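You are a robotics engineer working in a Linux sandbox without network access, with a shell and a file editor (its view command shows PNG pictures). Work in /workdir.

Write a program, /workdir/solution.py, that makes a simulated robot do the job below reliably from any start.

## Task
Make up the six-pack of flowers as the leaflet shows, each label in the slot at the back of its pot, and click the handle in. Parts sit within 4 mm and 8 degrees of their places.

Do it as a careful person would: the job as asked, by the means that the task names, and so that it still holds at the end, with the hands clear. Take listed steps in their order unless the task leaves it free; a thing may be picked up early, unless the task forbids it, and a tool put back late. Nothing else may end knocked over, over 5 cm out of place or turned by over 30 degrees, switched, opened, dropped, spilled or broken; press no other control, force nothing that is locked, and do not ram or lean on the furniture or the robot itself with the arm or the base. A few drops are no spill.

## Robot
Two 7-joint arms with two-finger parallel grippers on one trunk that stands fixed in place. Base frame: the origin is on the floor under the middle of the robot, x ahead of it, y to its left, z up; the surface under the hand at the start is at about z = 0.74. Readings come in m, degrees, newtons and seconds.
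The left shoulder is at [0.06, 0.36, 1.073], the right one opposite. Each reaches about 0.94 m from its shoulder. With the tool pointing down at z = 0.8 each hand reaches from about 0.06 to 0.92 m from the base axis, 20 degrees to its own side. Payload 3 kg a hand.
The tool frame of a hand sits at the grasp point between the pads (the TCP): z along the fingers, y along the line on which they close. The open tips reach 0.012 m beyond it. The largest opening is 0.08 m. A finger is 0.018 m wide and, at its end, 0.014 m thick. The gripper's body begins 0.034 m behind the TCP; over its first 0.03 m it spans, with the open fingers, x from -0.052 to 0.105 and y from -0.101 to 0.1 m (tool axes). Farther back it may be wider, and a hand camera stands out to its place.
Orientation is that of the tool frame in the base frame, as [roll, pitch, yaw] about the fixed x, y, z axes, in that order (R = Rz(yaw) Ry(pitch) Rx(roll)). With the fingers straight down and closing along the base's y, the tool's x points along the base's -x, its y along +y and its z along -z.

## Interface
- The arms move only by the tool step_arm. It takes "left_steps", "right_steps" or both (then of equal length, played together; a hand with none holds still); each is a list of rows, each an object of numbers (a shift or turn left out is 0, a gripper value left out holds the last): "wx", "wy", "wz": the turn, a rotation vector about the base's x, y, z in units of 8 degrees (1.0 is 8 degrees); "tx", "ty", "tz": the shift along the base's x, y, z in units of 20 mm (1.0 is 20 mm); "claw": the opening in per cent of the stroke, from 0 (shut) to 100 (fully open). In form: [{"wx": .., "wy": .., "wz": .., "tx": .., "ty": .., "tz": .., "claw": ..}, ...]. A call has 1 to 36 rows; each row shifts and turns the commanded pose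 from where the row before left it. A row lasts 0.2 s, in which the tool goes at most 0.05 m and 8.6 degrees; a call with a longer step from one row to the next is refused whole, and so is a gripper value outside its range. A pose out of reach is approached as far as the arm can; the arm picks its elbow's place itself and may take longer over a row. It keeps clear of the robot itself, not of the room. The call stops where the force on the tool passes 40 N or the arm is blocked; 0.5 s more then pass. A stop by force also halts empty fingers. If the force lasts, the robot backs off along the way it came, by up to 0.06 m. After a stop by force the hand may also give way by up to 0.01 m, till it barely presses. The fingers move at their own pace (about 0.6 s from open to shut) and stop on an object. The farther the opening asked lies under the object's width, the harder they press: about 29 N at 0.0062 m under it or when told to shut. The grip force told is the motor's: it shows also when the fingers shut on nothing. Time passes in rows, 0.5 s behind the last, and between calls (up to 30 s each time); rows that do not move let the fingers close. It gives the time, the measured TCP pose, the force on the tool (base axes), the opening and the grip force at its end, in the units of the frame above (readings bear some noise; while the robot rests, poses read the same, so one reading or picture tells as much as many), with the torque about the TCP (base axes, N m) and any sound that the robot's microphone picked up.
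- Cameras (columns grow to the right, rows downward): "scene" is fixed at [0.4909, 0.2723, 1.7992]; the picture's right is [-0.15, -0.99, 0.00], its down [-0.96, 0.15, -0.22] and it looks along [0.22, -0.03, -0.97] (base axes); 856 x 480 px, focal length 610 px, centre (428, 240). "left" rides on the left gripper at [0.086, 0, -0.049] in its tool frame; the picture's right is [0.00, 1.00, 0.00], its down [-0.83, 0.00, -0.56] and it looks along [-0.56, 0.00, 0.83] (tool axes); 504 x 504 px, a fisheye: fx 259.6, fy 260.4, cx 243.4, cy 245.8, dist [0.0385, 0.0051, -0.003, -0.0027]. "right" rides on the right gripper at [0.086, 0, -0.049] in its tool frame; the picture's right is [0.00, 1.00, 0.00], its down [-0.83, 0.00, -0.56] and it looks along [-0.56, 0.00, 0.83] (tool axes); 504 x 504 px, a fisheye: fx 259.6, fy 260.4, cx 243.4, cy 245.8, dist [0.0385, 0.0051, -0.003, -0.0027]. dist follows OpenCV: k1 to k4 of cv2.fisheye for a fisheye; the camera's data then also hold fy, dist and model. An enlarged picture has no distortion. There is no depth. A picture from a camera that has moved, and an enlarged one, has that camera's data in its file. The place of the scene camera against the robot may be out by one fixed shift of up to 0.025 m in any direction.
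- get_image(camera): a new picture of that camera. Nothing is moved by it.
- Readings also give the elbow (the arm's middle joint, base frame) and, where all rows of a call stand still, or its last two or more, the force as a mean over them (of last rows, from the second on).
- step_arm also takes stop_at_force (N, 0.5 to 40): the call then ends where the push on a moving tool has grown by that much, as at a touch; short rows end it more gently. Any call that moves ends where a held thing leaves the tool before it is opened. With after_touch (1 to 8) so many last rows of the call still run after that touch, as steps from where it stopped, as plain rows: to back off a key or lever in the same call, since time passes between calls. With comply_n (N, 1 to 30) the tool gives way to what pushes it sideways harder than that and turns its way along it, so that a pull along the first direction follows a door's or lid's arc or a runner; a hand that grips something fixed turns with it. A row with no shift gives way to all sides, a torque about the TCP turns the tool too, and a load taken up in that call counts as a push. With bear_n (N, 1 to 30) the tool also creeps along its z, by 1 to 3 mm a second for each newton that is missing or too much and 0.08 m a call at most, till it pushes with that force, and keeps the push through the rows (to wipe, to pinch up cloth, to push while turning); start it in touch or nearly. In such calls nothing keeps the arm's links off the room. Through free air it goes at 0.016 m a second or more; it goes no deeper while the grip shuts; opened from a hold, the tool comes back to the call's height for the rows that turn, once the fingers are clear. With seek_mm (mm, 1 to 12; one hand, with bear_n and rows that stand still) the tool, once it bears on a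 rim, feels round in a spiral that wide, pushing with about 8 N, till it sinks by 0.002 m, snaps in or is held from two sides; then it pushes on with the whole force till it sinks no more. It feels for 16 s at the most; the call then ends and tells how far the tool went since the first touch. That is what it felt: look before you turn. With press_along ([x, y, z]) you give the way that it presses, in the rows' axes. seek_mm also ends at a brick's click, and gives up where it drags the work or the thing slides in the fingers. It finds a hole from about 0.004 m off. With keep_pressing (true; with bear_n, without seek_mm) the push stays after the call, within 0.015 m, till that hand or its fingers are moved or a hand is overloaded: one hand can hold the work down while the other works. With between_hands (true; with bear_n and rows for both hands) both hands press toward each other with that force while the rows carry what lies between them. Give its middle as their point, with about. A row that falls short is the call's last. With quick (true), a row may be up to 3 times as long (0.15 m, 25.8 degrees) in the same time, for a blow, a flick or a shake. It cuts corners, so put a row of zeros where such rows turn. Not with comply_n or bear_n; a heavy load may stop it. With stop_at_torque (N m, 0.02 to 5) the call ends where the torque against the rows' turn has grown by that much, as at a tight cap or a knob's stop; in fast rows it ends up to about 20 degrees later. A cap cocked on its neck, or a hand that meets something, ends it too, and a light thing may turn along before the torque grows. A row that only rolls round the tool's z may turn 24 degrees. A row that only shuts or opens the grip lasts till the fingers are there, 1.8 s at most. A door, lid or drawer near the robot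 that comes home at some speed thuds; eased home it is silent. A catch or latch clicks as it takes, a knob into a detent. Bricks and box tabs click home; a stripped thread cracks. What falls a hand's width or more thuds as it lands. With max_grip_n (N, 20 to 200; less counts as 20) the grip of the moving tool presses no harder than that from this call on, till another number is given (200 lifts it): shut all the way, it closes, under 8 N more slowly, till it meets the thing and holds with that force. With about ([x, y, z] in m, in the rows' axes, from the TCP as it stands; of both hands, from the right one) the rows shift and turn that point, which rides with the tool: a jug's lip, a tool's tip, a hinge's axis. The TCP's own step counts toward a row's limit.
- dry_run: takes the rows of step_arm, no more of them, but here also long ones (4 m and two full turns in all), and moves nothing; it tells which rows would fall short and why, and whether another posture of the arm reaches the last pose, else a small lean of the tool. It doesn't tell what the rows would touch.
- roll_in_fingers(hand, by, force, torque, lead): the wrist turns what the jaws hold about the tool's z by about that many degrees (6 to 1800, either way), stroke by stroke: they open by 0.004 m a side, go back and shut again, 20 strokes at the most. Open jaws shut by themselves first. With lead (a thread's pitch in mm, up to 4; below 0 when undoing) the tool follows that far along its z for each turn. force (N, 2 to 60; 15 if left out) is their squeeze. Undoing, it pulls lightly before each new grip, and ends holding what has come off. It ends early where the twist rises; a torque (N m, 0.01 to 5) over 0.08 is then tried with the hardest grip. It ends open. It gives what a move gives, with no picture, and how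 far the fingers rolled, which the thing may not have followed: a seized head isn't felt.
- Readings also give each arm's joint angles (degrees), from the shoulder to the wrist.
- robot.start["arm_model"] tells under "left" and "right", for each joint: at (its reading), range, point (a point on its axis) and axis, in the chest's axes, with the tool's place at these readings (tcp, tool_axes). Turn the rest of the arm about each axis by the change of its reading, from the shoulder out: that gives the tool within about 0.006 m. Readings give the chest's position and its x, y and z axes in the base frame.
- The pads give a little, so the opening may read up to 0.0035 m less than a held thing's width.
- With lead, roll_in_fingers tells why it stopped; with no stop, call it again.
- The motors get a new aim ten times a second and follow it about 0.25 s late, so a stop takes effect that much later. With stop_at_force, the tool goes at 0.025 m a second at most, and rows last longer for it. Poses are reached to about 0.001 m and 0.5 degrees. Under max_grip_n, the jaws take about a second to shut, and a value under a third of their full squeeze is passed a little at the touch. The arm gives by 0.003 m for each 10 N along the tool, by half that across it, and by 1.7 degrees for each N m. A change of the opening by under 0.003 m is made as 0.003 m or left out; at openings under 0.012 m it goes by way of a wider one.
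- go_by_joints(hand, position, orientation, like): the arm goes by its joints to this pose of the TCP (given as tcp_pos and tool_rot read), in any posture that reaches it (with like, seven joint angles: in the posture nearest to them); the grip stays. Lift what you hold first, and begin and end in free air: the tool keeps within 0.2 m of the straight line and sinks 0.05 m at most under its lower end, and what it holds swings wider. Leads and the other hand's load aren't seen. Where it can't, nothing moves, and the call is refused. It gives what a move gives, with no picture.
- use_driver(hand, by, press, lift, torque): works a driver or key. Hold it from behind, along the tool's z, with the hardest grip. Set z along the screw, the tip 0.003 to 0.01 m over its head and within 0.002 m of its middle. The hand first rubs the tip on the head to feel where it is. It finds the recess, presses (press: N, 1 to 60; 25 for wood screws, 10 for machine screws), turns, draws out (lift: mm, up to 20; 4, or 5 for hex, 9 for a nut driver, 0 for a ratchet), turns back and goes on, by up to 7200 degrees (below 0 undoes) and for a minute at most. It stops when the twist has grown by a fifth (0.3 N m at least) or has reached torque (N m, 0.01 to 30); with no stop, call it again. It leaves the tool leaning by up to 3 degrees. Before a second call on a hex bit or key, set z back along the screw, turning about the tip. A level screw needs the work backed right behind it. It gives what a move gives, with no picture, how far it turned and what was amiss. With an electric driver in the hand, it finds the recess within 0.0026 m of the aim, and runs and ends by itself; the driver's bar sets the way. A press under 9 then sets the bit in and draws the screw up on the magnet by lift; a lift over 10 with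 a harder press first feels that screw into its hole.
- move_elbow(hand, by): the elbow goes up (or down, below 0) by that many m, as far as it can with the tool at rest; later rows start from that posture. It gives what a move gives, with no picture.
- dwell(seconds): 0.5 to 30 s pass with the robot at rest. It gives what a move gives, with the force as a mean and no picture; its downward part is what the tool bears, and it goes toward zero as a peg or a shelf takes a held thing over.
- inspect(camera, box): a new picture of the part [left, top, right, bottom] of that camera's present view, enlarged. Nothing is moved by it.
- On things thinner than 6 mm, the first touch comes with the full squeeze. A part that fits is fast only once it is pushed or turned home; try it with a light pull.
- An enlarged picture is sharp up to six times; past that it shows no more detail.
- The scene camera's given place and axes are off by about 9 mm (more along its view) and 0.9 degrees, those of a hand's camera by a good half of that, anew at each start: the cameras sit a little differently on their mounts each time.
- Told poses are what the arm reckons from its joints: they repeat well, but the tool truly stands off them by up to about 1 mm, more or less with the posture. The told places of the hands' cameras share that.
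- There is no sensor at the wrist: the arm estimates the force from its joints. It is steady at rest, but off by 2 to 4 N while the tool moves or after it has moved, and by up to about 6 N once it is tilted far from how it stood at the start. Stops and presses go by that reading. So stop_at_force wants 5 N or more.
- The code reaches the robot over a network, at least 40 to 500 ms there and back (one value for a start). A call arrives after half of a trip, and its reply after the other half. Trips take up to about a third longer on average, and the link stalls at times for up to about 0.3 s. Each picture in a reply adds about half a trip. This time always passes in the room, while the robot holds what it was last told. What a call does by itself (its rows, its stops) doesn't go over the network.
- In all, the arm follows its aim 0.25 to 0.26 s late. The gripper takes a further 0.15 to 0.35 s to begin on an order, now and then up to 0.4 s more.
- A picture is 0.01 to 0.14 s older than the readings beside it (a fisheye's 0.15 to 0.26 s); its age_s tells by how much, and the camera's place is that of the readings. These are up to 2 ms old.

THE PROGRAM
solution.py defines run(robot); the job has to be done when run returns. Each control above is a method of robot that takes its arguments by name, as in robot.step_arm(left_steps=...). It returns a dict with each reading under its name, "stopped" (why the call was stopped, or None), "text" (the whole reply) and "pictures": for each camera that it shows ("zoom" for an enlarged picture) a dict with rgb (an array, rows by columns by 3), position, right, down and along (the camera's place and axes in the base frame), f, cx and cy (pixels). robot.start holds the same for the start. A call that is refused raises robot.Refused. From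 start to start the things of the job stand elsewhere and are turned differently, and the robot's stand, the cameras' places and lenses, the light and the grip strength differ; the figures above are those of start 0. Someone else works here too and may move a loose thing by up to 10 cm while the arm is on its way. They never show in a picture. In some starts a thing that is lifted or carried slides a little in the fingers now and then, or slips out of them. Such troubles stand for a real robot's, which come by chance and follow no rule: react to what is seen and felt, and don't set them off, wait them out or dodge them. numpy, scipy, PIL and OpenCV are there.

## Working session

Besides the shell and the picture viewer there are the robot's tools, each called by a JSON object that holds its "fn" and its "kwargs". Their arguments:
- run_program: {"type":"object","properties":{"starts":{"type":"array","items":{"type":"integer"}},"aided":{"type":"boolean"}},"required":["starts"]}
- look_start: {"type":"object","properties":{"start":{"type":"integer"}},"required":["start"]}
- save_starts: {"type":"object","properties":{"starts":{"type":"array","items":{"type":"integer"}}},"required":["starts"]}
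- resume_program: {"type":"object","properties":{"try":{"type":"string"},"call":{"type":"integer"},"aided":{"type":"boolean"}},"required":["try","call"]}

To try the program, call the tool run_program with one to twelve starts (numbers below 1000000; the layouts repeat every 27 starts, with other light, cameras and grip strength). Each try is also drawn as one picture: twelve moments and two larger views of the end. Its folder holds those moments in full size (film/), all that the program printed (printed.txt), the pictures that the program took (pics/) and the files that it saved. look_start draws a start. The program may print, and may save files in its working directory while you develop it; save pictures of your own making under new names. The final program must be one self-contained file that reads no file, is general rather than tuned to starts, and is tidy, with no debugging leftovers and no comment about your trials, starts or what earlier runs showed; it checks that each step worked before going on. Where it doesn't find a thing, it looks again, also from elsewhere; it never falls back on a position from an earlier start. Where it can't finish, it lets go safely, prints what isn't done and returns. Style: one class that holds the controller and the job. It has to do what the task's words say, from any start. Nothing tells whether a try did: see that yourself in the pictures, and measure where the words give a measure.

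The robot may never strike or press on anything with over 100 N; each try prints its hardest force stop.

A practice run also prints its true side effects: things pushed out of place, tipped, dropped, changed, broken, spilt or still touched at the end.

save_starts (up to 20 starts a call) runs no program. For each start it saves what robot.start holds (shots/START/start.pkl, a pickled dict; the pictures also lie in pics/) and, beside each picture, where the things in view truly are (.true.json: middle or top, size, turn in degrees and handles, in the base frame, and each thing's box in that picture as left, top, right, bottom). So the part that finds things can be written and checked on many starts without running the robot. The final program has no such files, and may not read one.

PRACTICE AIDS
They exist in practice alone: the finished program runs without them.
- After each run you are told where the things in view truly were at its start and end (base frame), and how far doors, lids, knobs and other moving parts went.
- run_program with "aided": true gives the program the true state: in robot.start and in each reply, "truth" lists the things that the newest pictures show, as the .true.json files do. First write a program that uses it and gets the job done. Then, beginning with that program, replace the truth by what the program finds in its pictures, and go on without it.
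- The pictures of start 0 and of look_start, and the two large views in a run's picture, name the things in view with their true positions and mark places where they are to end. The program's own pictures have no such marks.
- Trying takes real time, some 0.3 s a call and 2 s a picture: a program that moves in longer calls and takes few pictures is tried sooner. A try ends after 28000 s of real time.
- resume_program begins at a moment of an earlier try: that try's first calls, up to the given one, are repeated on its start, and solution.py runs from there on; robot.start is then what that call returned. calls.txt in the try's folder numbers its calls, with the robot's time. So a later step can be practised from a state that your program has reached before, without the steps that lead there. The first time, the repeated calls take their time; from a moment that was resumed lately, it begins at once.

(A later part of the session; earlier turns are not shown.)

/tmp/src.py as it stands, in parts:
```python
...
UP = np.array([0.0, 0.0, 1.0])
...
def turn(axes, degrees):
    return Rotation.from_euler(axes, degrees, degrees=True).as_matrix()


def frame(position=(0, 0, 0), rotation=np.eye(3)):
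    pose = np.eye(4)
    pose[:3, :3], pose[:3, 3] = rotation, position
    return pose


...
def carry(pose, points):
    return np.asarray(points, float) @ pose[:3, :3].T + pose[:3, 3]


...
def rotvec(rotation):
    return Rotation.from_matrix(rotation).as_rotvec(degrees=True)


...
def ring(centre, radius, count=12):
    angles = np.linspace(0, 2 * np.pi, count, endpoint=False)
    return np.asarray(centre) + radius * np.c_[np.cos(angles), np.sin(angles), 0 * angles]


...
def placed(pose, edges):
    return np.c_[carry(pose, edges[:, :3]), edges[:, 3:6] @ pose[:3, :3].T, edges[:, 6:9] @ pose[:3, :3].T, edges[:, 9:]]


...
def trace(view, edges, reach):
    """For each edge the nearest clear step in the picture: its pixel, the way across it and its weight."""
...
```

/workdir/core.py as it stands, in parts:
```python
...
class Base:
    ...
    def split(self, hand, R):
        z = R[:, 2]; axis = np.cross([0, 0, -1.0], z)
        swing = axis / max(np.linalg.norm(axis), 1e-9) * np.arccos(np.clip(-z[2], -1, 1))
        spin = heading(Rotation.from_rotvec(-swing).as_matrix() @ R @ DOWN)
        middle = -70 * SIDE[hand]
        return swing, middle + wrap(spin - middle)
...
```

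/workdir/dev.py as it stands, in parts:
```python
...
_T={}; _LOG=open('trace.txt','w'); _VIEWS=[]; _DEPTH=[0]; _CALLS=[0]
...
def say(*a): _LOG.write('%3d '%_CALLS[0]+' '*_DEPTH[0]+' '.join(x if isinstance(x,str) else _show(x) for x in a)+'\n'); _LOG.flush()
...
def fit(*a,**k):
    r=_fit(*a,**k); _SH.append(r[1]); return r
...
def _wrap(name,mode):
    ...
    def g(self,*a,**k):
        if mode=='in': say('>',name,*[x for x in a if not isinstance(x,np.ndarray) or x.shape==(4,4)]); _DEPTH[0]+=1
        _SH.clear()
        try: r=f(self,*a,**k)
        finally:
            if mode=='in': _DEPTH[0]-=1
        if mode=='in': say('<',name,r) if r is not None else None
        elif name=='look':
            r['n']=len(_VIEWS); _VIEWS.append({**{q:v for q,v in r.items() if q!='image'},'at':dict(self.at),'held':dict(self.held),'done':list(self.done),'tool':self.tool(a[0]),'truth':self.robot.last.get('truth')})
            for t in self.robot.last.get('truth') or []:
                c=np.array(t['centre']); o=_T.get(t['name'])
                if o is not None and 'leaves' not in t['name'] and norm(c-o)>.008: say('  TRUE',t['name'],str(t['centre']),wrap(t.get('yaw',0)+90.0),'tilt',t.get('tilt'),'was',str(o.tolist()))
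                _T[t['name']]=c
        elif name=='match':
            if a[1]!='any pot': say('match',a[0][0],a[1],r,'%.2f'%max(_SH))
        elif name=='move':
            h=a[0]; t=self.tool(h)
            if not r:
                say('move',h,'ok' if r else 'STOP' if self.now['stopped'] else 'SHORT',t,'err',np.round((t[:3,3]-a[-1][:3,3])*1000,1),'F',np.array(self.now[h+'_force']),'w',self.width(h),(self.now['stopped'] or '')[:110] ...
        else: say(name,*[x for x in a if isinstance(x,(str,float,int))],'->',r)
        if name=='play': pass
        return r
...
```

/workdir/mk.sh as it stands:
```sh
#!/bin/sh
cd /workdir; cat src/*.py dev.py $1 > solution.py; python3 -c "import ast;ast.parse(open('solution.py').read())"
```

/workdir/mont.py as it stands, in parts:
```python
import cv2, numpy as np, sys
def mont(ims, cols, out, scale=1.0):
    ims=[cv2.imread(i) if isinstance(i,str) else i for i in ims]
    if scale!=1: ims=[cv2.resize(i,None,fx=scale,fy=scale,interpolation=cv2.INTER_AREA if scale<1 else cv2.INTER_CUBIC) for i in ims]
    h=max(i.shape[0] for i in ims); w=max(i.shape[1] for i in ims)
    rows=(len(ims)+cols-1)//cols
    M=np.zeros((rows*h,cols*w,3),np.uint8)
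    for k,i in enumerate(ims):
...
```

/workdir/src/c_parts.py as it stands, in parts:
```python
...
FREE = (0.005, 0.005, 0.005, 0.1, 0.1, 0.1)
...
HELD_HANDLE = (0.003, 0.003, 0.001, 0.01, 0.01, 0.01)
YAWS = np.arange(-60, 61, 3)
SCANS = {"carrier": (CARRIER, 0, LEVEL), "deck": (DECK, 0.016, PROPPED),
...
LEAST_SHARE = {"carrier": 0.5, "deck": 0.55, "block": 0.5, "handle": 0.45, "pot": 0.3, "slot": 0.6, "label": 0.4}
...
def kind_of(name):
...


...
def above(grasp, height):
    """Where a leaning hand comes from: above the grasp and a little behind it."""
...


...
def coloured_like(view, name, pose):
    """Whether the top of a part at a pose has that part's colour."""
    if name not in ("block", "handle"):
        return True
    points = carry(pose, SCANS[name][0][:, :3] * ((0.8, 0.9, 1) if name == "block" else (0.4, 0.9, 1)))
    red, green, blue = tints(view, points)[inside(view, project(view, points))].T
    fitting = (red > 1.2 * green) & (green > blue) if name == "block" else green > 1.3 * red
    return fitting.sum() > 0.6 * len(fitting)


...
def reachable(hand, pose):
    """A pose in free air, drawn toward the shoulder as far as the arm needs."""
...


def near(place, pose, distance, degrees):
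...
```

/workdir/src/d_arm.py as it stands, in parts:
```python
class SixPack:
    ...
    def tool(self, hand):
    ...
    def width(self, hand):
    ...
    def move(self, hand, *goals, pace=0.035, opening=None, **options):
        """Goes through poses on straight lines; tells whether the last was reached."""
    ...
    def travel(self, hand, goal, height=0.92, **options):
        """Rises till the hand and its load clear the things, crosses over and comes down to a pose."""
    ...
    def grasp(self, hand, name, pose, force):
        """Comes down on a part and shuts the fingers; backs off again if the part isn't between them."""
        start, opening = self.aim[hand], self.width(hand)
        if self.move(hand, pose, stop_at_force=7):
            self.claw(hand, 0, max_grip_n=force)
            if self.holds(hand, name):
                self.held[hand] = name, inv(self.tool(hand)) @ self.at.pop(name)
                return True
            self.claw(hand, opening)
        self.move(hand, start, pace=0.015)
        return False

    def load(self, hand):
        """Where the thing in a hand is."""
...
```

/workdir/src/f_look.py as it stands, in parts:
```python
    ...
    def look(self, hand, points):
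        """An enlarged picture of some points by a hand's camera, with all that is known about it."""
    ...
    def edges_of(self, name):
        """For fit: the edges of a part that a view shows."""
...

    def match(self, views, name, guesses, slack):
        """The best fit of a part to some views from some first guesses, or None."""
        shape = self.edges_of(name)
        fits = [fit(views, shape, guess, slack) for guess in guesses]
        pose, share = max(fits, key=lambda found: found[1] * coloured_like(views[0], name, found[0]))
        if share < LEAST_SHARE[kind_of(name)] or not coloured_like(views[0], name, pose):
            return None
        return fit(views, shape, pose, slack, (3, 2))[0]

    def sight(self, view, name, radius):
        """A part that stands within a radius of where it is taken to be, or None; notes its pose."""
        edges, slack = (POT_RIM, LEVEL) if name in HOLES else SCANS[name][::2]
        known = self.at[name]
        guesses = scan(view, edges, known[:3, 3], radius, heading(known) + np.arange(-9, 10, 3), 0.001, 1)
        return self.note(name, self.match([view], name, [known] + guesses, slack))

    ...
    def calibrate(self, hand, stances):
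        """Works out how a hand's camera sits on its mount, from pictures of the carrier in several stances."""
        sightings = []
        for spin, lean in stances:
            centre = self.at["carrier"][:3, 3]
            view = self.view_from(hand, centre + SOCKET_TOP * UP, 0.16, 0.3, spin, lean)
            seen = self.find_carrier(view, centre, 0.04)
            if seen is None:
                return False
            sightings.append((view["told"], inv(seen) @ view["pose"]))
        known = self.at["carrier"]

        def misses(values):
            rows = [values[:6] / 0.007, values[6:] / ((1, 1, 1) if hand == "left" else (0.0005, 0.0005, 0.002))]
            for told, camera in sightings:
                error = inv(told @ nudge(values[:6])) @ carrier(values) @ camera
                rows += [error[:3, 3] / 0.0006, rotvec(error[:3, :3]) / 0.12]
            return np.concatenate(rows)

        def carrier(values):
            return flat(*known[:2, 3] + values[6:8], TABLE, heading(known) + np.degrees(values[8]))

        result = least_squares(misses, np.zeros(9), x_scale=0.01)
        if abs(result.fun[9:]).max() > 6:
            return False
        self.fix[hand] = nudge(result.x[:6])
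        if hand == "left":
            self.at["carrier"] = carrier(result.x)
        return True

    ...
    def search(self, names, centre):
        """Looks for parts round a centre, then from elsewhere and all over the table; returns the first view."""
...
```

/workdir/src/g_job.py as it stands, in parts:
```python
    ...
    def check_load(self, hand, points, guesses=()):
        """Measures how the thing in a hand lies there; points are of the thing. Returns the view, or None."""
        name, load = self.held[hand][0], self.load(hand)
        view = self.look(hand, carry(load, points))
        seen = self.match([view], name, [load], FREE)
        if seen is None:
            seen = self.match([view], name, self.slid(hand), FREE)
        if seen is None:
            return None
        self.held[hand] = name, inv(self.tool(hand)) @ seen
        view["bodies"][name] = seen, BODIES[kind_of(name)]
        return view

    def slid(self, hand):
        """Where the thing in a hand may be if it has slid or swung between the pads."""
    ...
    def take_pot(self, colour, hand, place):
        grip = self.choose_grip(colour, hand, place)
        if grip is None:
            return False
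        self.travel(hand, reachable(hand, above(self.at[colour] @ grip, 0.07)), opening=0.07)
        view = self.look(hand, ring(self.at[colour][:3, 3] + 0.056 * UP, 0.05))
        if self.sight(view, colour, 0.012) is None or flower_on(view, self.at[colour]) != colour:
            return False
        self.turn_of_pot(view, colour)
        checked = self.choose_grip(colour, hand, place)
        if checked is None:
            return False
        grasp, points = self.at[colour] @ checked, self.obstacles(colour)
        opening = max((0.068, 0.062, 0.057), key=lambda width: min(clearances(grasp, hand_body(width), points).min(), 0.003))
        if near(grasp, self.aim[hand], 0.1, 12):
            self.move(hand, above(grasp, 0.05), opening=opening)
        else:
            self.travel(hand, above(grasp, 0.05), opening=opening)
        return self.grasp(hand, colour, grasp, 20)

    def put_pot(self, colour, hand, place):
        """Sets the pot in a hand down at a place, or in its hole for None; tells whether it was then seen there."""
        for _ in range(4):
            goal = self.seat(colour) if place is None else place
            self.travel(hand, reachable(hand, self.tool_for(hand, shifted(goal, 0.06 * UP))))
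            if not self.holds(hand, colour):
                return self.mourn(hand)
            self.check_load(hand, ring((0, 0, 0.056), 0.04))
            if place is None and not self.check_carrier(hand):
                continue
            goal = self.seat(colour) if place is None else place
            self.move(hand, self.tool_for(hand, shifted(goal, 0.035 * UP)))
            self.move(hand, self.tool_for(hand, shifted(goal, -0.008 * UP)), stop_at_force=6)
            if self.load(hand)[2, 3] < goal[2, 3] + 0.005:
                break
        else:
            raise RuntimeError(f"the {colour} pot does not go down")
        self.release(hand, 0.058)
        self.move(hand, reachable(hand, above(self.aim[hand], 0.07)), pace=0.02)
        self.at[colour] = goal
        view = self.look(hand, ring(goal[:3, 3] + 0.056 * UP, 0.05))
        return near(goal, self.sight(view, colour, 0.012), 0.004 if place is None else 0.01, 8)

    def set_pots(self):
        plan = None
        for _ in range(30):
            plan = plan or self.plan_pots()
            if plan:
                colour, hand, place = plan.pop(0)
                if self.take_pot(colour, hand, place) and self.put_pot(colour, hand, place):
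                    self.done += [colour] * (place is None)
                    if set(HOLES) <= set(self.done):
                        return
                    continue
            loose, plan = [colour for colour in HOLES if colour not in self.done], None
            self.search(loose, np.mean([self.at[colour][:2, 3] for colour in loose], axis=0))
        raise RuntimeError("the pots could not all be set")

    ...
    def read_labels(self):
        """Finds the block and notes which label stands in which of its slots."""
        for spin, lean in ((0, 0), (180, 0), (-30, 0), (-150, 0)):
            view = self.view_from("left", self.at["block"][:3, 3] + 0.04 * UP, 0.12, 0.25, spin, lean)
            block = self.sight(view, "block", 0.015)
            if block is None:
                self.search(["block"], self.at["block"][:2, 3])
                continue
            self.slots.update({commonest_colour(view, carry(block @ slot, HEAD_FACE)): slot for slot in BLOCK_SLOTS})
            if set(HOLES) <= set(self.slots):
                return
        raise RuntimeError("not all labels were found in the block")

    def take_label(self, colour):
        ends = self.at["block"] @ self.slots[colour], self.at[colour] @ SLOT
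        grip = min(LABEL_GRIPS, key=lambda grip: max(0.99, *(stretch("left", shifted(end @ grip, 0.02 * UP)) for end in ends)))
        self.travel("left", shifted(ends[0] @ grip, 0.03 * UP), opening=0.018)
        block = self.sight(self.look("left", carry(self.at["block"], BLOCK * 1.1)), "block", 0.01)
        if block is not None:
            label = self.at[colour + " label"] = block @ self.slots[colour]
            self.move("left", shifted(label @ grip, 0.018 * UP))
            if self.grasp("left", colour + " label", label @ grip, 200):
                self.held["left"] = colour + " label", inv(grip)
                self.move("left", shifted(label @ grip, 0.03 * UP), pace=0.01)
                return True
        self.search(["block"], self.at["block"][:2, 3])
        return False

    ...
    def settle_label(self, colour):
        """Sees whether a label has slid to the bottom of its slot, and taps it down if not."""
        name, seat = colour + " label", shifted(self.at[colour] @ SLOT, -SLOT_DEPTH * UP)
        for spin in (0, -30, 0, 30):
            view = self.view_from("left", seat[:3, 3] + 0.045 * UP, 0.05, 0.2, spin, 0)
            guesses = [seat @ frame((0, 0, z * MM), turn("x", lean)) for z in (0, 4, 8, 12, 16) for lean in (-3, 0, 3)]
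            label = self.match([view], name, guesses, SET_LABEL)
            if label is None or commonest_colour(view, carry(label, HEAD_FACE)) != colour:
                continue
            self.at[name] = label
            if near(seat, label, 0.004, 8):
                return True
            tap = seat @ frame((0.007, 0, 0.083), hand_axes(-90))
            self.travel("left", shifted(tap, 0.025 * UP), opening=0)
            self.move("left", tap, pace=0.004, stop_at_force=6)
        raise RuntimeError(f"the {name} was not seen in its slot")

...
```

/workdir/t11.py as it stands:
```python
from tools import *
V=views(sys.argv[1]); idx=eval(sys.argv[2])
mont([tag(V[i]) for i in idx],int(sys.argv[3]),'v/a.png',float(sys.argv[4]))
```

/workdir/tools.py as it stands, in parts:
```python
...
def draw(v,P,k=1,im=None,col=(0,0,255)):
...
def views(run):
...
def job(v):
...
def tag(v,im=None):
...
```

{"fn": "run_program", "kwargs": {"starts": [19], "aided": true}}

```text
start 19: the program ran to its end; ended at 522 s after 266 calls; force stops 0; side effects: pack handle is still touched; picture: runs/017_start19/film.png
truly, at the start (base frame, m): plant carrier middle [0.716, 0.229, 0.758], turned -106.0 degrees; pot deck middle [0.639, 0.501, 0.758], turned -95.0 degrees; red flower middle [0.758, -0.094, 0.768], turned -75.0 degrees; red label middle [0.606, -0.127, 0.78], turned -76.0 degrees; yellow flower middle [0.734, -0.202, 0.768], turned -93.0 degrees; yellow label middle [0.669, -0.168, 0.78], turned -76.0 degrees; purple flower middle [0.746, 0.032, 0.768], turned -100.0 degrees; purple label middle [0.642, -0.061, 0.78], turned -76.0 degrees; white flower middle [0.813, -0.218, 0.768], turned -82.0 degrees; white label middle [0.622,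 -0.18, 0.78], turned -76.0 degrees; orange flower middle [0.626, 0.034, 0.768], turned -128.0 degrees; orange label middle [0.595, -0.073, 0.78], turned -76.0 degrees; pink flower middle [0.825, 0.009, 0.768], turned -82.0 degrees; pink label middle [0.655, -0.115, 0.78], turned -76.0 degrees; carrier handle middle [0.836, 0.538, 0.819], turned -91.0 degrees; yellow flower leaves middle [0.731, -0.2, 0.822], turned to 0.0 degrees (shut 0.0, open 75.0)
truly, at the end (base frame, m): plant carrier middle [0.719, 0.229, 0.758], turned -107.0 degrees; pot deck middle [0.718, 0.23, 0.771], turned -107.0 degrees; red flower middle [0.774, 0.288, 0.773], turned -107.0 degrees; red label middle [0.789, 0.283, 0.809], turned -106.0 degrees; yellow flower middle [0.753, 0.219, 0.773], turned -107.0 degrees; yellow label middle [0.77, 0.214, 0.809], turned -107.0 degrees; purple flower middle [0.733, 0.15, 0.773], turned -107.0 degrees; purple label middle [0.749, 0.145, 0.809], turned -107.0 degrees; white flower middle [0.704, 0.309, 0.773], turned -107.0 degrees; white label middle [0.721, 0.304, 0.809], turned -107.0 degrees; orange flower middle [0.685, 0.241, 0.773], turned -107.0 degrees; orange label middle [0.701, 0.235, 0.809], turned -107.0 degrees; pink flower middle [0.663, 0.172, 0.773], turned -106.0 degrees; pink label middle [0.68, 0.167, 0.809], turned -108.0 degrees; carrier handle middle [0.719, 0.227, 0.943], turned -107.0 degrees; yellow flower leaves middle [0.751, 0.222, 0.827], turned to 0.0 degrees (shut 0.0, open 75.0)
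truly, parts that move: yellow flower leaves turns from 0 (shut) to 75 (open) degrees: 0 at the start, -1 to 0 on the way, 0 at the end; orange flower leaves turns from 0 (shut) to 75 (open) degrees: -0 at the start, -0 to -0 on the way, -0 at the end; purple flower leaves turns from 0 (shut) to 75 (open) degrees: -0 at the start, -0 to -0 on the way, -0 at the end; red flower leaves turns from 0 (shut) to 75 (open) degrees: 0 at the start, 0 to 0 on the way, 0 at the end; pink flower leaves turns from 0 (shut) to 75 (open) degrees: -0 at the start, -0.1 to 0.2 on the way, -0 at the end; white flower leaves turns from 0 (shut) to 75 (open) degrees: -0 at the start, -0 to -0 on the way, -0 at the end
ot be put in its place")
RuntimeError: the handle could not be put in its place
```

```bash
cd /workdir && sed -n '/read_labels/,$p' runs/017_start19/trace.txt | cut -c1-150 | grep -v TRUE | awk 'NR<32 || /handle/ || /carrier/ || /STOP/ || /SHORT/'
```

```text
143 > read_labels
145  match v45 block [630.6 -120.8 740.0|-0.0 -0.0 14.3] 1.00
145 > set_label purple
147  match v46 block [631.1 -120.8 740.0|0.0 0.0 14.4] 0.72
150  claw left 0 -> 0.0005
153  match v47 purple label [749.1 145.1 807.4|-0.1 0.1 -16.7] 0.87
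153  match v47 purple slot [748.3 145.1 796.0|-0.0 0.0 -16.9] 1.00
155  match v48 purple label [748.5 145.8 799.2|-0.1 0.0 -16.8] 0.81
155  match v48 purple slot [748.2 145.2 795.9|-0.0 0.0 -16.8] 1.00
157  claw left 0.008 -> 0.0073
158  > settle_label purple
160   match v49 purple label [748.5 145.2 773.8|-0.0 0.6 -16.7] 0.73
160  < settle_label True
160 < set_label True
160 > set_label yellow
162  match v50 block [631.6 -121.4 740.0|0.0 0.0 14.1] 0.65
165  claw left 0 -> 0.0005
168  match v51 yellow label [771.5 215.1 807.1|-0.2 0.2 -17.3] 0.96
168  match v51 yellow slot [769.0 214.7 796.0|-0.0 0.0 -16.6] 1.00
170  match v52 yellow label [769.5 215.0 799.1|-0.2 0.1 -17.4] 0.93
170  match v52 yellow slot [769.1 214.7 795.9|-0.0 0.0 -16.9] 1.00
172  claw left 0.008 -> 0.0073
173  > settle_label yellow
175   match v53 yellow label [769.3 213.9 774.7|-0.0 1.1 -16.7] 0.74
175  < settle_label True
175 < set_label True
175 > set_label red
177  match v54 block [630.9 -120.8 740.1|0.0 -0.0 14.1] 0.89
180  claw left 0 -> 0.0005
183  match v55 red label [794.6 283.2 806.9|-0.1 0.2 -16.5] 0.88
183  match v55 red slot [789.7 283.4 796.1|-0.0 -0.0 -16.4] 1.00
235 > fit_handle
237  match v70 handle [835.4 538.4 745.0|0.0 -0.0 -0.9] 0.88
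244  match v71 handle None 0.66
246  match v73 carrier [718.9 229.5 740.0|-0.0 -0.0 -16.8] 0.95
246 < fit_handle False
246 > fit_handle
249  match v74 handle None 0.44
251  match v76 carrier [719.0 229.2 740.0|-0.0 -0.0 -16.8] 0.93
251 < fit_handle False
251 > fit_handle
254  match v77 handle None 0.68
256  match v79 carrier [718.7 229.5 740.0|-0.0 -0.0 -16.8] 0.96
256 < fit_handle False
256 > fit_handle
259  match v80 handle None 0.66
261  match v82 carrier [718.9 229.3 740.0|-0.0 0.0 -16.8] 0.93
261 < fit_handle False
261 > fit_handle
264  match v83 handle None 0.68
266  match v85 carrier [718.9 229.5 740.0|-0.0 -0.0 -16.8] 0.95
266 < fit_handle False
    self.persist("handle", self.fit_handle)
RuntimeError: the handle could not be put in its place
```

```bash
cd /workdir && sed -n '/set_label red/,/fit_handle/p' runs/017_start19/trace.txt | cut -c1-150 | grep -v "<\|claw"; grep "carrier \[" runs/017_start19/trace.txt | cut -c1-70 | sed -n 8,20p; python3 t11.py 017 "[55,56,49,53,70,71,72,73]" 4 0.62
```

```text
175 > set_label red
177  match v54 block [630.9 -120.8 740.1|0.0 -0.0 14.1] 0.89
183    TRUE red label [0.795, 0.283, 0.842] -16 tilt 0 was [0.607, -0.127, 0.78]
183  match v55 red label [794.6 283.2 806.9|-0.1 0.2 -16.5] 0.88
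183  match v55 red slot [789.7 283.4 796.1|-0.0 -0.0 -16.4] 1.00
185    TRUE red label [0.79, 0.283, 0.835] -16 tilt 0 was [0.795, 0.283, 0.842]
185  match v56 red label [789.6 283.1 799.7|-0.1 0.1 -16.7] 0.83
185  match v56 red slot [789.7 283.5 796.0|-0.0 0.0 -16.6] 1.00
188  > settle_label red
190     TRUE red label [0.789, 0.283, 0.809] -16 tilt 2 was [0.79, 0.283, 0.835]
190   match v57 red label [789.7 283.1 774.8|0.3 -1.8 -16.2] 0.65
190 > set_label pink
192  match v58 block [631.7 -120.9 740.1|-0.0 0.0 14.1] 0.76
198    TRUE pink label [0.682, 0.168, 0.843] -17 tilt 0 was [0.656, -0.115, 0.78]
198  match v59 pink label [681.7 166.7 807.7|-0.3 -0.0 -17.1] 0.81
198  match v59 pink slot [678.5 166.7 796.0|-0.0 -0.0 -16.5] 0.91
200    TRUE pink label [0.679, 0.168, 0.834] -17 tilt 0 was [0.682, 0.168, 0.843]
200  match v60 pink label [678.6 167.4 798.7|-0.3 -0.1 -17.0] 0.74
200  match v60 pink slot [678.5 166.2 795.9|-0.0 0.0 -16.9] 1.00
203  > settle_label pink
205     TRUE pink label [0.68, 0.167, 0.809] -18 tilt 3 was [0.679, 0.168, 0.834]
205   match v61 pink label [679.1 167.2 773.4|0.2 1.7 -17.6] 0.63
205 > set_label orange
207  match v62 block [632.8 -120.7 740.1|-0.0 0.0 14.1] 0.72
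213    TRUE orange label [0.703, 0.237, 0.843] -17 tilt 0 was [0.597, -0.073, 0.78]
213  match v63 orange label [702.9 236.6 807.7|-0.1 0.1 -17.1] 0.94
213  match v63 orange slot [700.1 235.9 796.0|-0.0 0.0 -16.4] 1.00
215    TRUE orange label [0.701, 0.237, 0.834] -17 tilt 0 was [0.703, 0.237, 0.843]
215  match v64 orange label [700.1 236.0 798.5|-0.1 0.1 -17.3] 0.87
215  match v64 orange slot [700.1 235.7 795.9|-0.0 0.0 -16.8] 1.00
218  > settle_label orange
220     TRUE orange label [0.701, 0.235, 0.809] -17 tilt 0 was [0.701, 0.237, 0.834]
220   match v65 orange label [700.0 236.0 774.3|-0.0 0.1 -16.7] 0.72
220 > set_label white
222  match v66 block [632.9 -119.8 740.1|0.0 0.0 13.6] 0.80
228    TRUE white label [0.721, 0.305, 0.843] -16 tilt 0 was [0.624, -0.179, 0.78]
228  match v67 white label [721.0 304.8 808.1|-0.0 0.1 -16.3] 0.93
228  match v67 white slot [719.3 304.6 796.0|-0.0 0.0 -16.3] 1.00
230    TRUE white label [0.72, 0.305, 0.834] -16 tilt 0 was [0.721, 0.305, 0.843]
230  match v68 white label [719.7 304.9 798.2|-0.0 0.1 -16.4] 0.90
230  match v68 white slot [719.7 304.7 795.9|-0.0 -0.0 -16.7] 1.00
233  > settle_label white
235     TRUE white label [0.721, 0.304, 0.809] -17 tilt 2 was [0.72, 0.305, 0.834]
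235   match v69 white label [719.8 305.0 774.5|0.2 1.2 -16.6] 0.68
235 > fit_handle
 30  match v11 carrier [716.1 229.2 740.0|0.0 -0.0 -16.4] 0.81
 32  match v12 carrier [716.4 229.0 740.2|0.0 0.0 -16.3] 0.89
 45  match v16 carrier [717.2 229.3 740.0|0.0 -0.0 -16.3] 0.98
 67  match v22 carrier [717.0 229.5 740.0|0.0 0.0 -16.3] 0.90
 72  match v24 carrier [717.4 229.9 740.0|0.0 -0.0 -16.4] 0.87
 85  match v28 carrier [718.2 229.9 740.0|0.0 -0.0 -16.6] 0.87
 98  match v32 carrier [719.1 229.7 740.1|-0.0 0.0 -16.9] 0.77
111  match v36 carrier [719.3 229.6 740.1|0.0 0.0 -16.9] 0.81
138  match v43 carrier [719.0 229.9 739.9|0.0 0.0 -16.9] 0.91
246  match v73 carrier [718.9 229.5 740.0|-0.0 -0.0 -16.8] 0.95
251  match v76 carrier [719.0 229.2 740.0|-0.0 -0.0 -16.8] 0.93
256  match v79 carrier [718.7 229.5 740.0|-0.0 -0.0 -16.8] 0.96
261  match v82 carrier [718.9 229.3 740.0|-0.0 0.0 -16.8] 0.93
```

View /workdir/v/a.png

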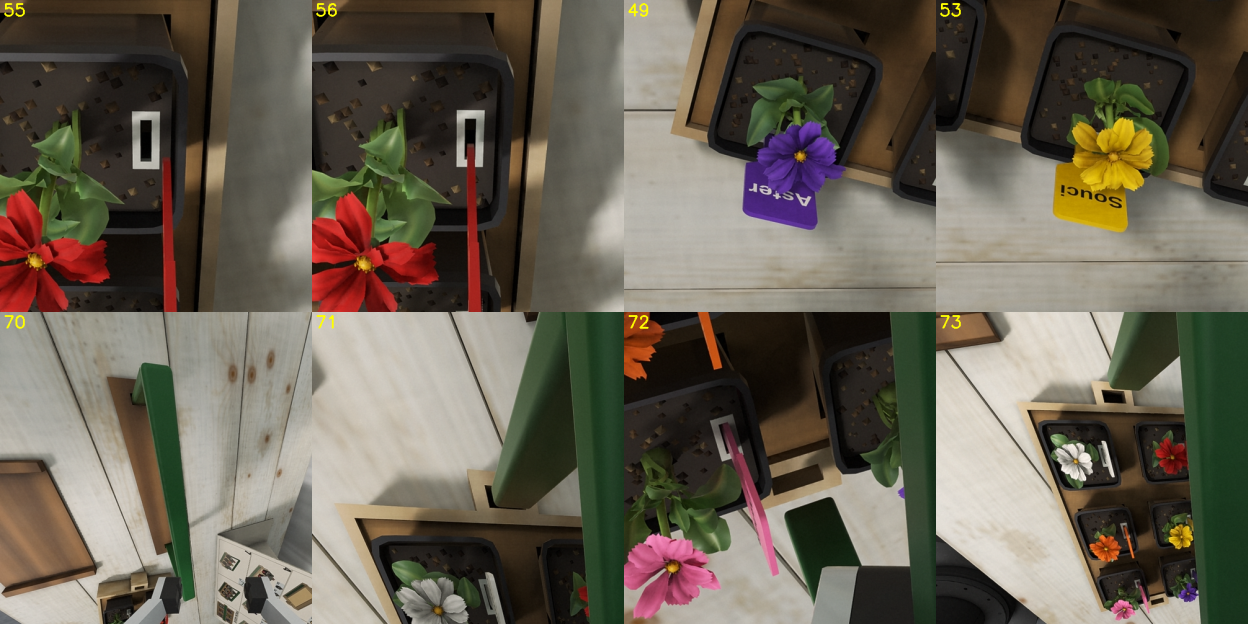

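```bash
cd /workdir && sed -n '1,/take_pot red/p' runs/017_start19/trace.txt | cut -c1-170 | grep -v "claw\|TRUE"
```

```text
  0 > get_bearings
  3  match v0 carrier [710.3 229.9 728.7|-0.2 0.2 -16.2] 0.97
  5  match v1 carrier [711.1 229.5 729.8|0.3 0.3 -16.2] 0.89
  7  match v2 carrier [716.5 218.9 733.5|-0.4 0.2 -16.4] 0.96
  9  match v3 carrier [726.3 229.1 733.8|-0.3 -0.3 -16.4] 0.95
  9  calibrate left -> True
  9  > search (deck handle)
 11   match v4 deck [639.6 501.0 757.3|-0.0 0.3 -4.7] 0.99
 11   match v4 handle [835.7 538.9 745.0|-0.0 -0.0 -1.0] 0.92
 11  < search v4
 16  match v6 carrier [710.5 229.3 745.6|0.6 0.0 -16.3] 0.90
 18  match v7 carrier [716.5 230.9 748.1|0.0 -0.5 -16.5] 0.84
 20  match v8 carrier [718.4 229.9 747.7|-0.4 -0.2 -16.5] 0.83
 20  calibrate right -> True
 20  > search (block purple yellow red pink orange white)
 22   match v9 block [630.3 -120.5 740.0|-0.0 -0.0 14.3] 0.98
 22  < search v9
 22 > lay_deck
 25  match v10 deck [639.4 501.1 756.3|0.1 -0.0 -4.8] 1.00
 30  match v11 deck [716.4 229.9 860.6|-0.0 -0.2 -16.4] 0.90
 30  match v11 carrier [716.1 229.2 740.0|0.0 -0.0 -16.4] 0.81
 32  match v12 deck [717.1 230.1 801.6|0.0 -0.2 -16.4] 0.83
 32  match v12 carrier [716.4 229.0 740.2|0.0 0.0 -16.3] 0.89
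 34  move left STOP [718.0 229.9 777.2|179.8 0.1 73.7] err [ 1.2 -0.  10.1] F [-0.8 -1.9 -1. ] w 0.0244 1 (left hand): touch; the commanded pose now li
 37  match v13 deck [717.0 228.9 769.7|0.0 -0.1 -16.4] 0.91
 37 < lay_deck True
 37 plan_pots -> ((purple left None) (yellow left None) (red left None) (orange left None) (pink left None) (white right [797.8 -90.5 740.0|0.0 0.0 -14.7]) (white left No
 37 > take_pot purple left None
 39  match v14 purple [746.9 32.9 740.0|-0.0 0.0 -9.6] 0.58
 39  match v14 purple slot [763.0 30.2 791.1|-0.0 -0.0 -9.6] 1.00
 42 < take_pot True
 42 > put_pot purple left None
 44  match v15 purple [730.7 149.9 805.5|0.3 0.1 -16.6] 0.61
 45  match v16 carrier [717.2 229.3 740.0|0.0 -0.0 -16.3] 0.98
 47  move left STOP [716.5 153.1 799.1|179.9 -30.3 -15.2] err [-0.3 -0.3  8.5] F [ 0.3 -2.2 -1. ] w 0.052 2 (left hand): touch; the commanded pose now li
 50  match v17 purple [731.3 149.2 745.0|-0.0 -0.0 -16.0] 0.56
 50 < put_pot True
 50 > take_pot yellow left None
 52  match v18 yellow [734.1 -201.7 740.0|0.0 -0.0 -3.1] 0.59
 52  match v18 yellow slot [750.3 -202.6 791.0|-0.0 -0.0 -3.1] 1.00
 54  move left STOP [712.1 -200.5 842.6|-179.9 -30.0 -3.1] err [-7.1  0.4 43.6] F [-0.4 -2.4 -1.3] w 0.0671 1 (left hand): touch; the commanded pose now li
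 55 < take_pot False
 55 > search (yellow red pink orange white)
 58 < search v19
 58 plan_pots -> ((yellow left None) (red left None) (orange left None) (pink left None) (white right [797.8 -90.5 740.0|0.0 0.0 -14.7]) (white left None))
 58 > take_pot yellow left None
 61  match v20 yellow [735.5 -171.7 740.0|-0.0 0.0 -1.5] 0.46
 61  match v20 yellow slot [752.0 -172.1 791.1|-0.0 -0.0 -1.6] 1.00
 64 < take_pot True
 64 > put_pot yellow left None
 66  match v21 yellow [749.0 225.8 804.2|1.0 4.5 -17.3] 0.62
 67  match v22 carrier [717.0 229.5 740.0|0.0 0.0 -16.3] 0.90
 69  move left STOP [734.8 227.8 825.4|178.5 -29.3 -14.6] err [ 1.   2.6 32.3] F [ 0.1 -2.1 -2.9] w 0.0517 1 (left hand): touch; the commanded pose now li
 71  match v23 yellow [755.3 218.2 806.6|-1.0 -6.0 -14.5] 0.36
 72  match v24 carrier [717.4 229.9 740.0|0.0 -0.0 -16.4] 0.87
 74  move left STOP [734.8 225.8 800.4|179.7 -23.7 -17.0] err [-0.8  0.1  6.3] F [ 0.7 -1.4 -0.8] w 0.0517 2 (left hand): touch; the commanded pose now li
 77  match v25 yellow [754.5 220.4 745.0|-0.0 -0.0 -16.6] 0.50
 77 < put_pot True
 77 > take_pot red left None
```

```bash
cd /workdir && sed -n '/take_pot yellow/,/take_pot red/p' runs/017_start19/trace.txt | grep TRUE| cut -c1-170 ; cat > t12.py <<'E'
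from tools import *
# usage: run "[(view,name)]" cols scale : overlay match poses from the trace
import re
V=views(sys.argv[1]); run=sorted(glob.glob(f'/workdir/runs/{sys.argv[1]}*'))[-1]; tr=open(run+'/trace.txt').read()
ims=[]
for i in eval(sys.argv[2]):
    v=V[i]; im=draw(v,np.zeros((0,3))); s=job(v)
    for m in re.finditer(r'match v%d ([a-z ]+) \[(\S+) (\S+) (\S+)\|(\S+) (\S+) (\S+)\]'%i,tr):
        q=list(map(float,m.groups()[1:])); P=frame(np.array(q[:3])/1000,turn('xyz',q[3:]))
        im=draw(v,carry(P,s.edges_of(m[1])(v,P)[:,:3]),1,im,(255,255,0))
    ims.append(tag(v,im))
    if len(sys.argv)>5:
        for t in v.get('truth') or []:
            if sys.argv[5] in t['name'] and 'leaves' not in t['name']: print(i,t['name'],t['centre'],t.get('yaw',0)+90,t.get('tilt'))
mont(ims,int(sys.argv[3]),'v/a.png',float(sys.argv[4]))
E
python3 t12.py 017 "[18,20,21,23,15,25]" 3 0.85 yellow
```

```text
 58    TRUE yellow flower [0.735, -0.172, 0.768] -1 tilt 0 was [0.734, -0.202, 0.768]
 66    TRUE yellow flower [0.753, 0.224, 0.834] -17 tilt 0 was [0.735, -0.172, 0.768]
 77    TRUE yellow flower [0.754, 0.22, 0.773] -17 tilt 0 was [0.755, 0.219, 0.837]
18 yellow flower [0.734, -0.202, 0.768] -3.0 0
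18 yellow label [0.669, -0.168, 0.78] 14.0 2
20 yellow flower [0.735, -0.172, 0.768] -1.0 0
20 yellow label [0.669, -0.168, 0.78] 14.0 2
21 yellow flower [0.753, 0.224, 0.834] -17.0 0
21 yellow label [0.669, -0.168, 0.78] 14.0 2
23 yellow flower [0.755, 0.219, 0.837] -15.0 10
23 yellow label [0.669, -0.168, 0.78] 14.0 2
15 yellow flower [0.734, -0.202, 0.768] -3.0 0
15 yellow label [0.669, -0.168, 0.78] 14.0 2
25 yellow flower [0.754, 0.22, 0.773] -17.0 0
25 yellow label [0.669, -0.168, 0.78] 14.0 2
```

View /workdir/v/a.png

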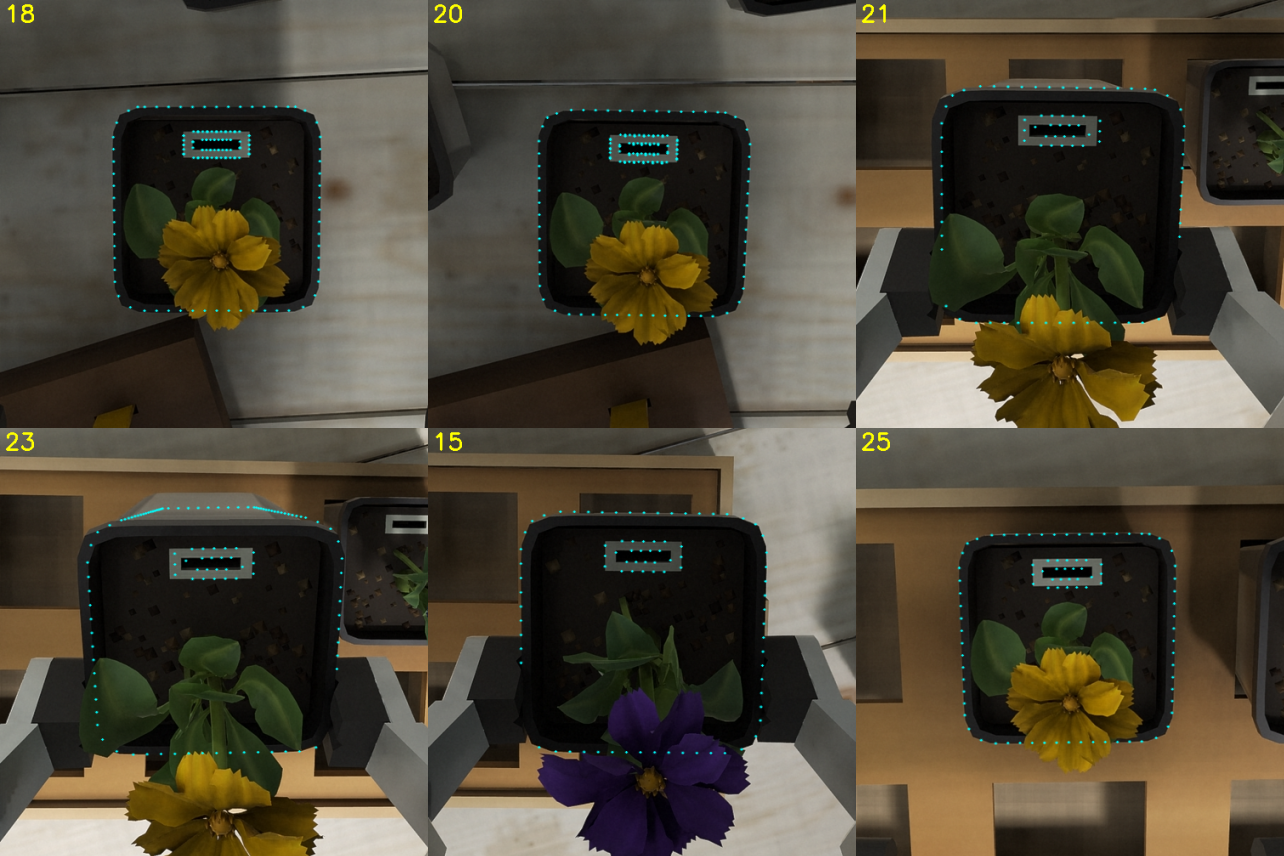

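```bash
cd /workdir && cat > ed.py <<'E'
class Ed:
    def __init__(s,p): s.p='/workdir/'+p; s.s=open(s.p).read()
    def rep(s,a,b):
        assert s.s.count(a)==1,(s.s.count(a),a)
        s.s=s.s.replace(a,b); open(s.p,'w').write(s.s); return s
    def cut(s,a,b,new):
        i=s.s.index(a); j=s.s.index(b,i) if b else len(s.s)
        s.s=s.s[:i]+new+s.s[j:]; open(s.p,'w').write(s.s); return s
E
python3 - <<'E'
from ed import Ed
c=Ed('src/c_parts.py')
c.rep("fitting.sum() > 0.6 * len(fitting)","fitting.sum() >= 0.6 * len(fitting)")
c.rep("YAWS = np","IN_PADS = (0.002, 0.0005, 0.002, 0.003, 0.02, 0.005)\nYAWS = np")
f=Ed('src/f_look.py')
f.cut("    def match(","    def sight(",'''    def match(self, views, name, guesses, slack, pivot=np.eye(4)):
        """The best fit of a part to some views from some first guesses, or None; slack is about a pivot on the part."""
        edges = self.edges_of(name)

        def shape(view, pose):
            return placed(inv(pivot), edges(view, pose @ inv(pivot)))

        fits = [fit(views, shape, guess @ pivot, slack) for guess in guesses]
        pose, share = max(fits, key=lambda found: found[1] * coloured_like(views[0], name, found[0] @ inv(pivot)))
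        if share < LEAST_SHARE[kind_of(name)] or not coloured_like(views[0], name, pose @ inv(pivot)):
            return None
        return fit(views, shape, pose, slack, (3, 2))[0] @ inv(pivot)

''')
d=Ed('src/d_arm.py')
d.rep('''                self.held[hand] = name, inv(self.tool(hand)) @ self.at.pop(name)
''','''                # The pads centre the part and square it to themselves.
                off = inv(self.tool(hand)) @ pose
                squared = frame(off[:3, 3] * (1, 0, 1), turn("y", rotvec(off[:3, :3])[1]))
                self.held[hand] = name, squared @ inv(pose) @ self.at.pop(name)
''')
g=Ed('src/g_job.py')
g.cut("        seen = self.match([view], name, [load], FREE)","        if seen is None:\n            return None",'''        pads = inv(self.held[hand][1])
        seen = self.match([view], name, [load], IN_PADS, pads)
        if seen is None:
            seen = self.match([view], name, self.slid(hand), IN_PADS, pads)
''')
g.rep('''                self.held["left"] = colour + " label", inv(grip)
''','')
g.cut("        if near(grasp, self.aim[hand], 0.1, 12):","        return self.grasp(hand, colour",'''        if not near(grasp, self.aim[hand], 0.1, 12):
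            self.travel(hand, reachable(hand, above(grasp, 0.07)))
        if not self.move(hand, above(grasp, 0.035), opening=opening, stop_at_force=6):
            return False
        known = self.at[colour]
        if not near(known, self.sight(self.look(hand, ring(known[:3, 3] + 0.056 * UP, 0.05)), colour, 0.004), 0.003, 4):
            return False
''')
g.rep('''        return near(goal, self.sight(view, colour, 0.012), 0.004 if place is None else 0.01, 8)
''','''        if not near(goal, self.sight(view, colour, 0.012), 0.004 if place is None else 0.01, 8):
            return False
        if place is None:
            self.at[colour] = goal
            self.done.append(colour)
        return True
''')
g.rep('''                    self.done += [colour] * (place is None)
''','')
g.rep("for spin in (0, -30, 0, 30):","for spin in (180, 0, -150, -30):")
g.rep("for spin, lean in ((0, 0), (180, 0), (-30, 0), (-150, 0)):","for spin in (0, 180, -30, -150):")
g.rep("0.12, 0.25, spin, lean)","0.12, 0.25, spin, 0)")
d=Ed('dev.py')
d.rep("                _T[t['name']]=c","""                _T[t['name']]=c
                for h,(n,p) in self.held.items():
                    if t['name']=={'deck':'pot deck','handle':'carrier handle'}.get(n,n if ' ' in n else n+' flower'):
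                        L=self.load(h); e=carry(inv(self.tool(h)),[c,carry(L,(0,0,{'deck':.002,'handle':.0745,'pot':.028,'label':.035}[kind_of(n)]))])
                        say('  HELD',n,'true-believed(tool)',np.round((e[0]-e[1])*1000,1),'tilt',t.get('tilt'),'believed %.1f'%np.degrees(np.arccos(min(L[2,2],1))),'w',self.width(h))""")
d.rep("and norm(c-o)>.008:","and norm(c-o)>.008 and not any(n.split()[0] in t['name'] for n,_ in self.held.values()):")
E
./mk.sh
cat > sm.py <<'E'
# summary of runs: sm.py prefix
import sys,glob,re
for d in sorted(glob.glob(f'/workdir/runs/{sys.argv[1]}*'),key=lambda d:int(d.split('start')[-1])):
    L=open(d+'/trace.txt').read().split('\n'); print('==',d.split('/')[-1],L[-2][:4],L[-2].split('clock')[-1])
    seen_search=0
    for i,l in enumerate(L):
        k=0
        if '> search' in l: seen_search+=1; k=seen_search>2
        if any(w in l for w in('False','Error','TEXT','mourn','SHORT','  File')) or (' None ' in l and 'match' in l): k=1
        if 'heard: snap' in l: k=0
        if 'STOP' in l:
            e=re.search(r'err \[(.*?)\]',l)[1].split(); k=not(3<float(e[2])<13 and 'touch' in l and float(re.search(r' w (\S+)',l)[1])>.01)
        if 'HELD' in l:
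            e=list(map(float,re.search(r'\[(.*?)\]',l)[1].split())); t=re.search(r'tilt (\S+) believed (\S+)',l); k=max(map(abs,e))>2.6 or abs(float(t[1].replace('None','0'))-float(t[2]))>2.4
        if 'TRUE' in l and not any('release' in x or 'claw' in x for x in L[max(i-3,0):i]): k=1
        if k: print(re.sub(' +',' ',l)[:int(sys.argv[2]) if len(sys.argv)>2 else 135])
E
```

```text
(no output)
```

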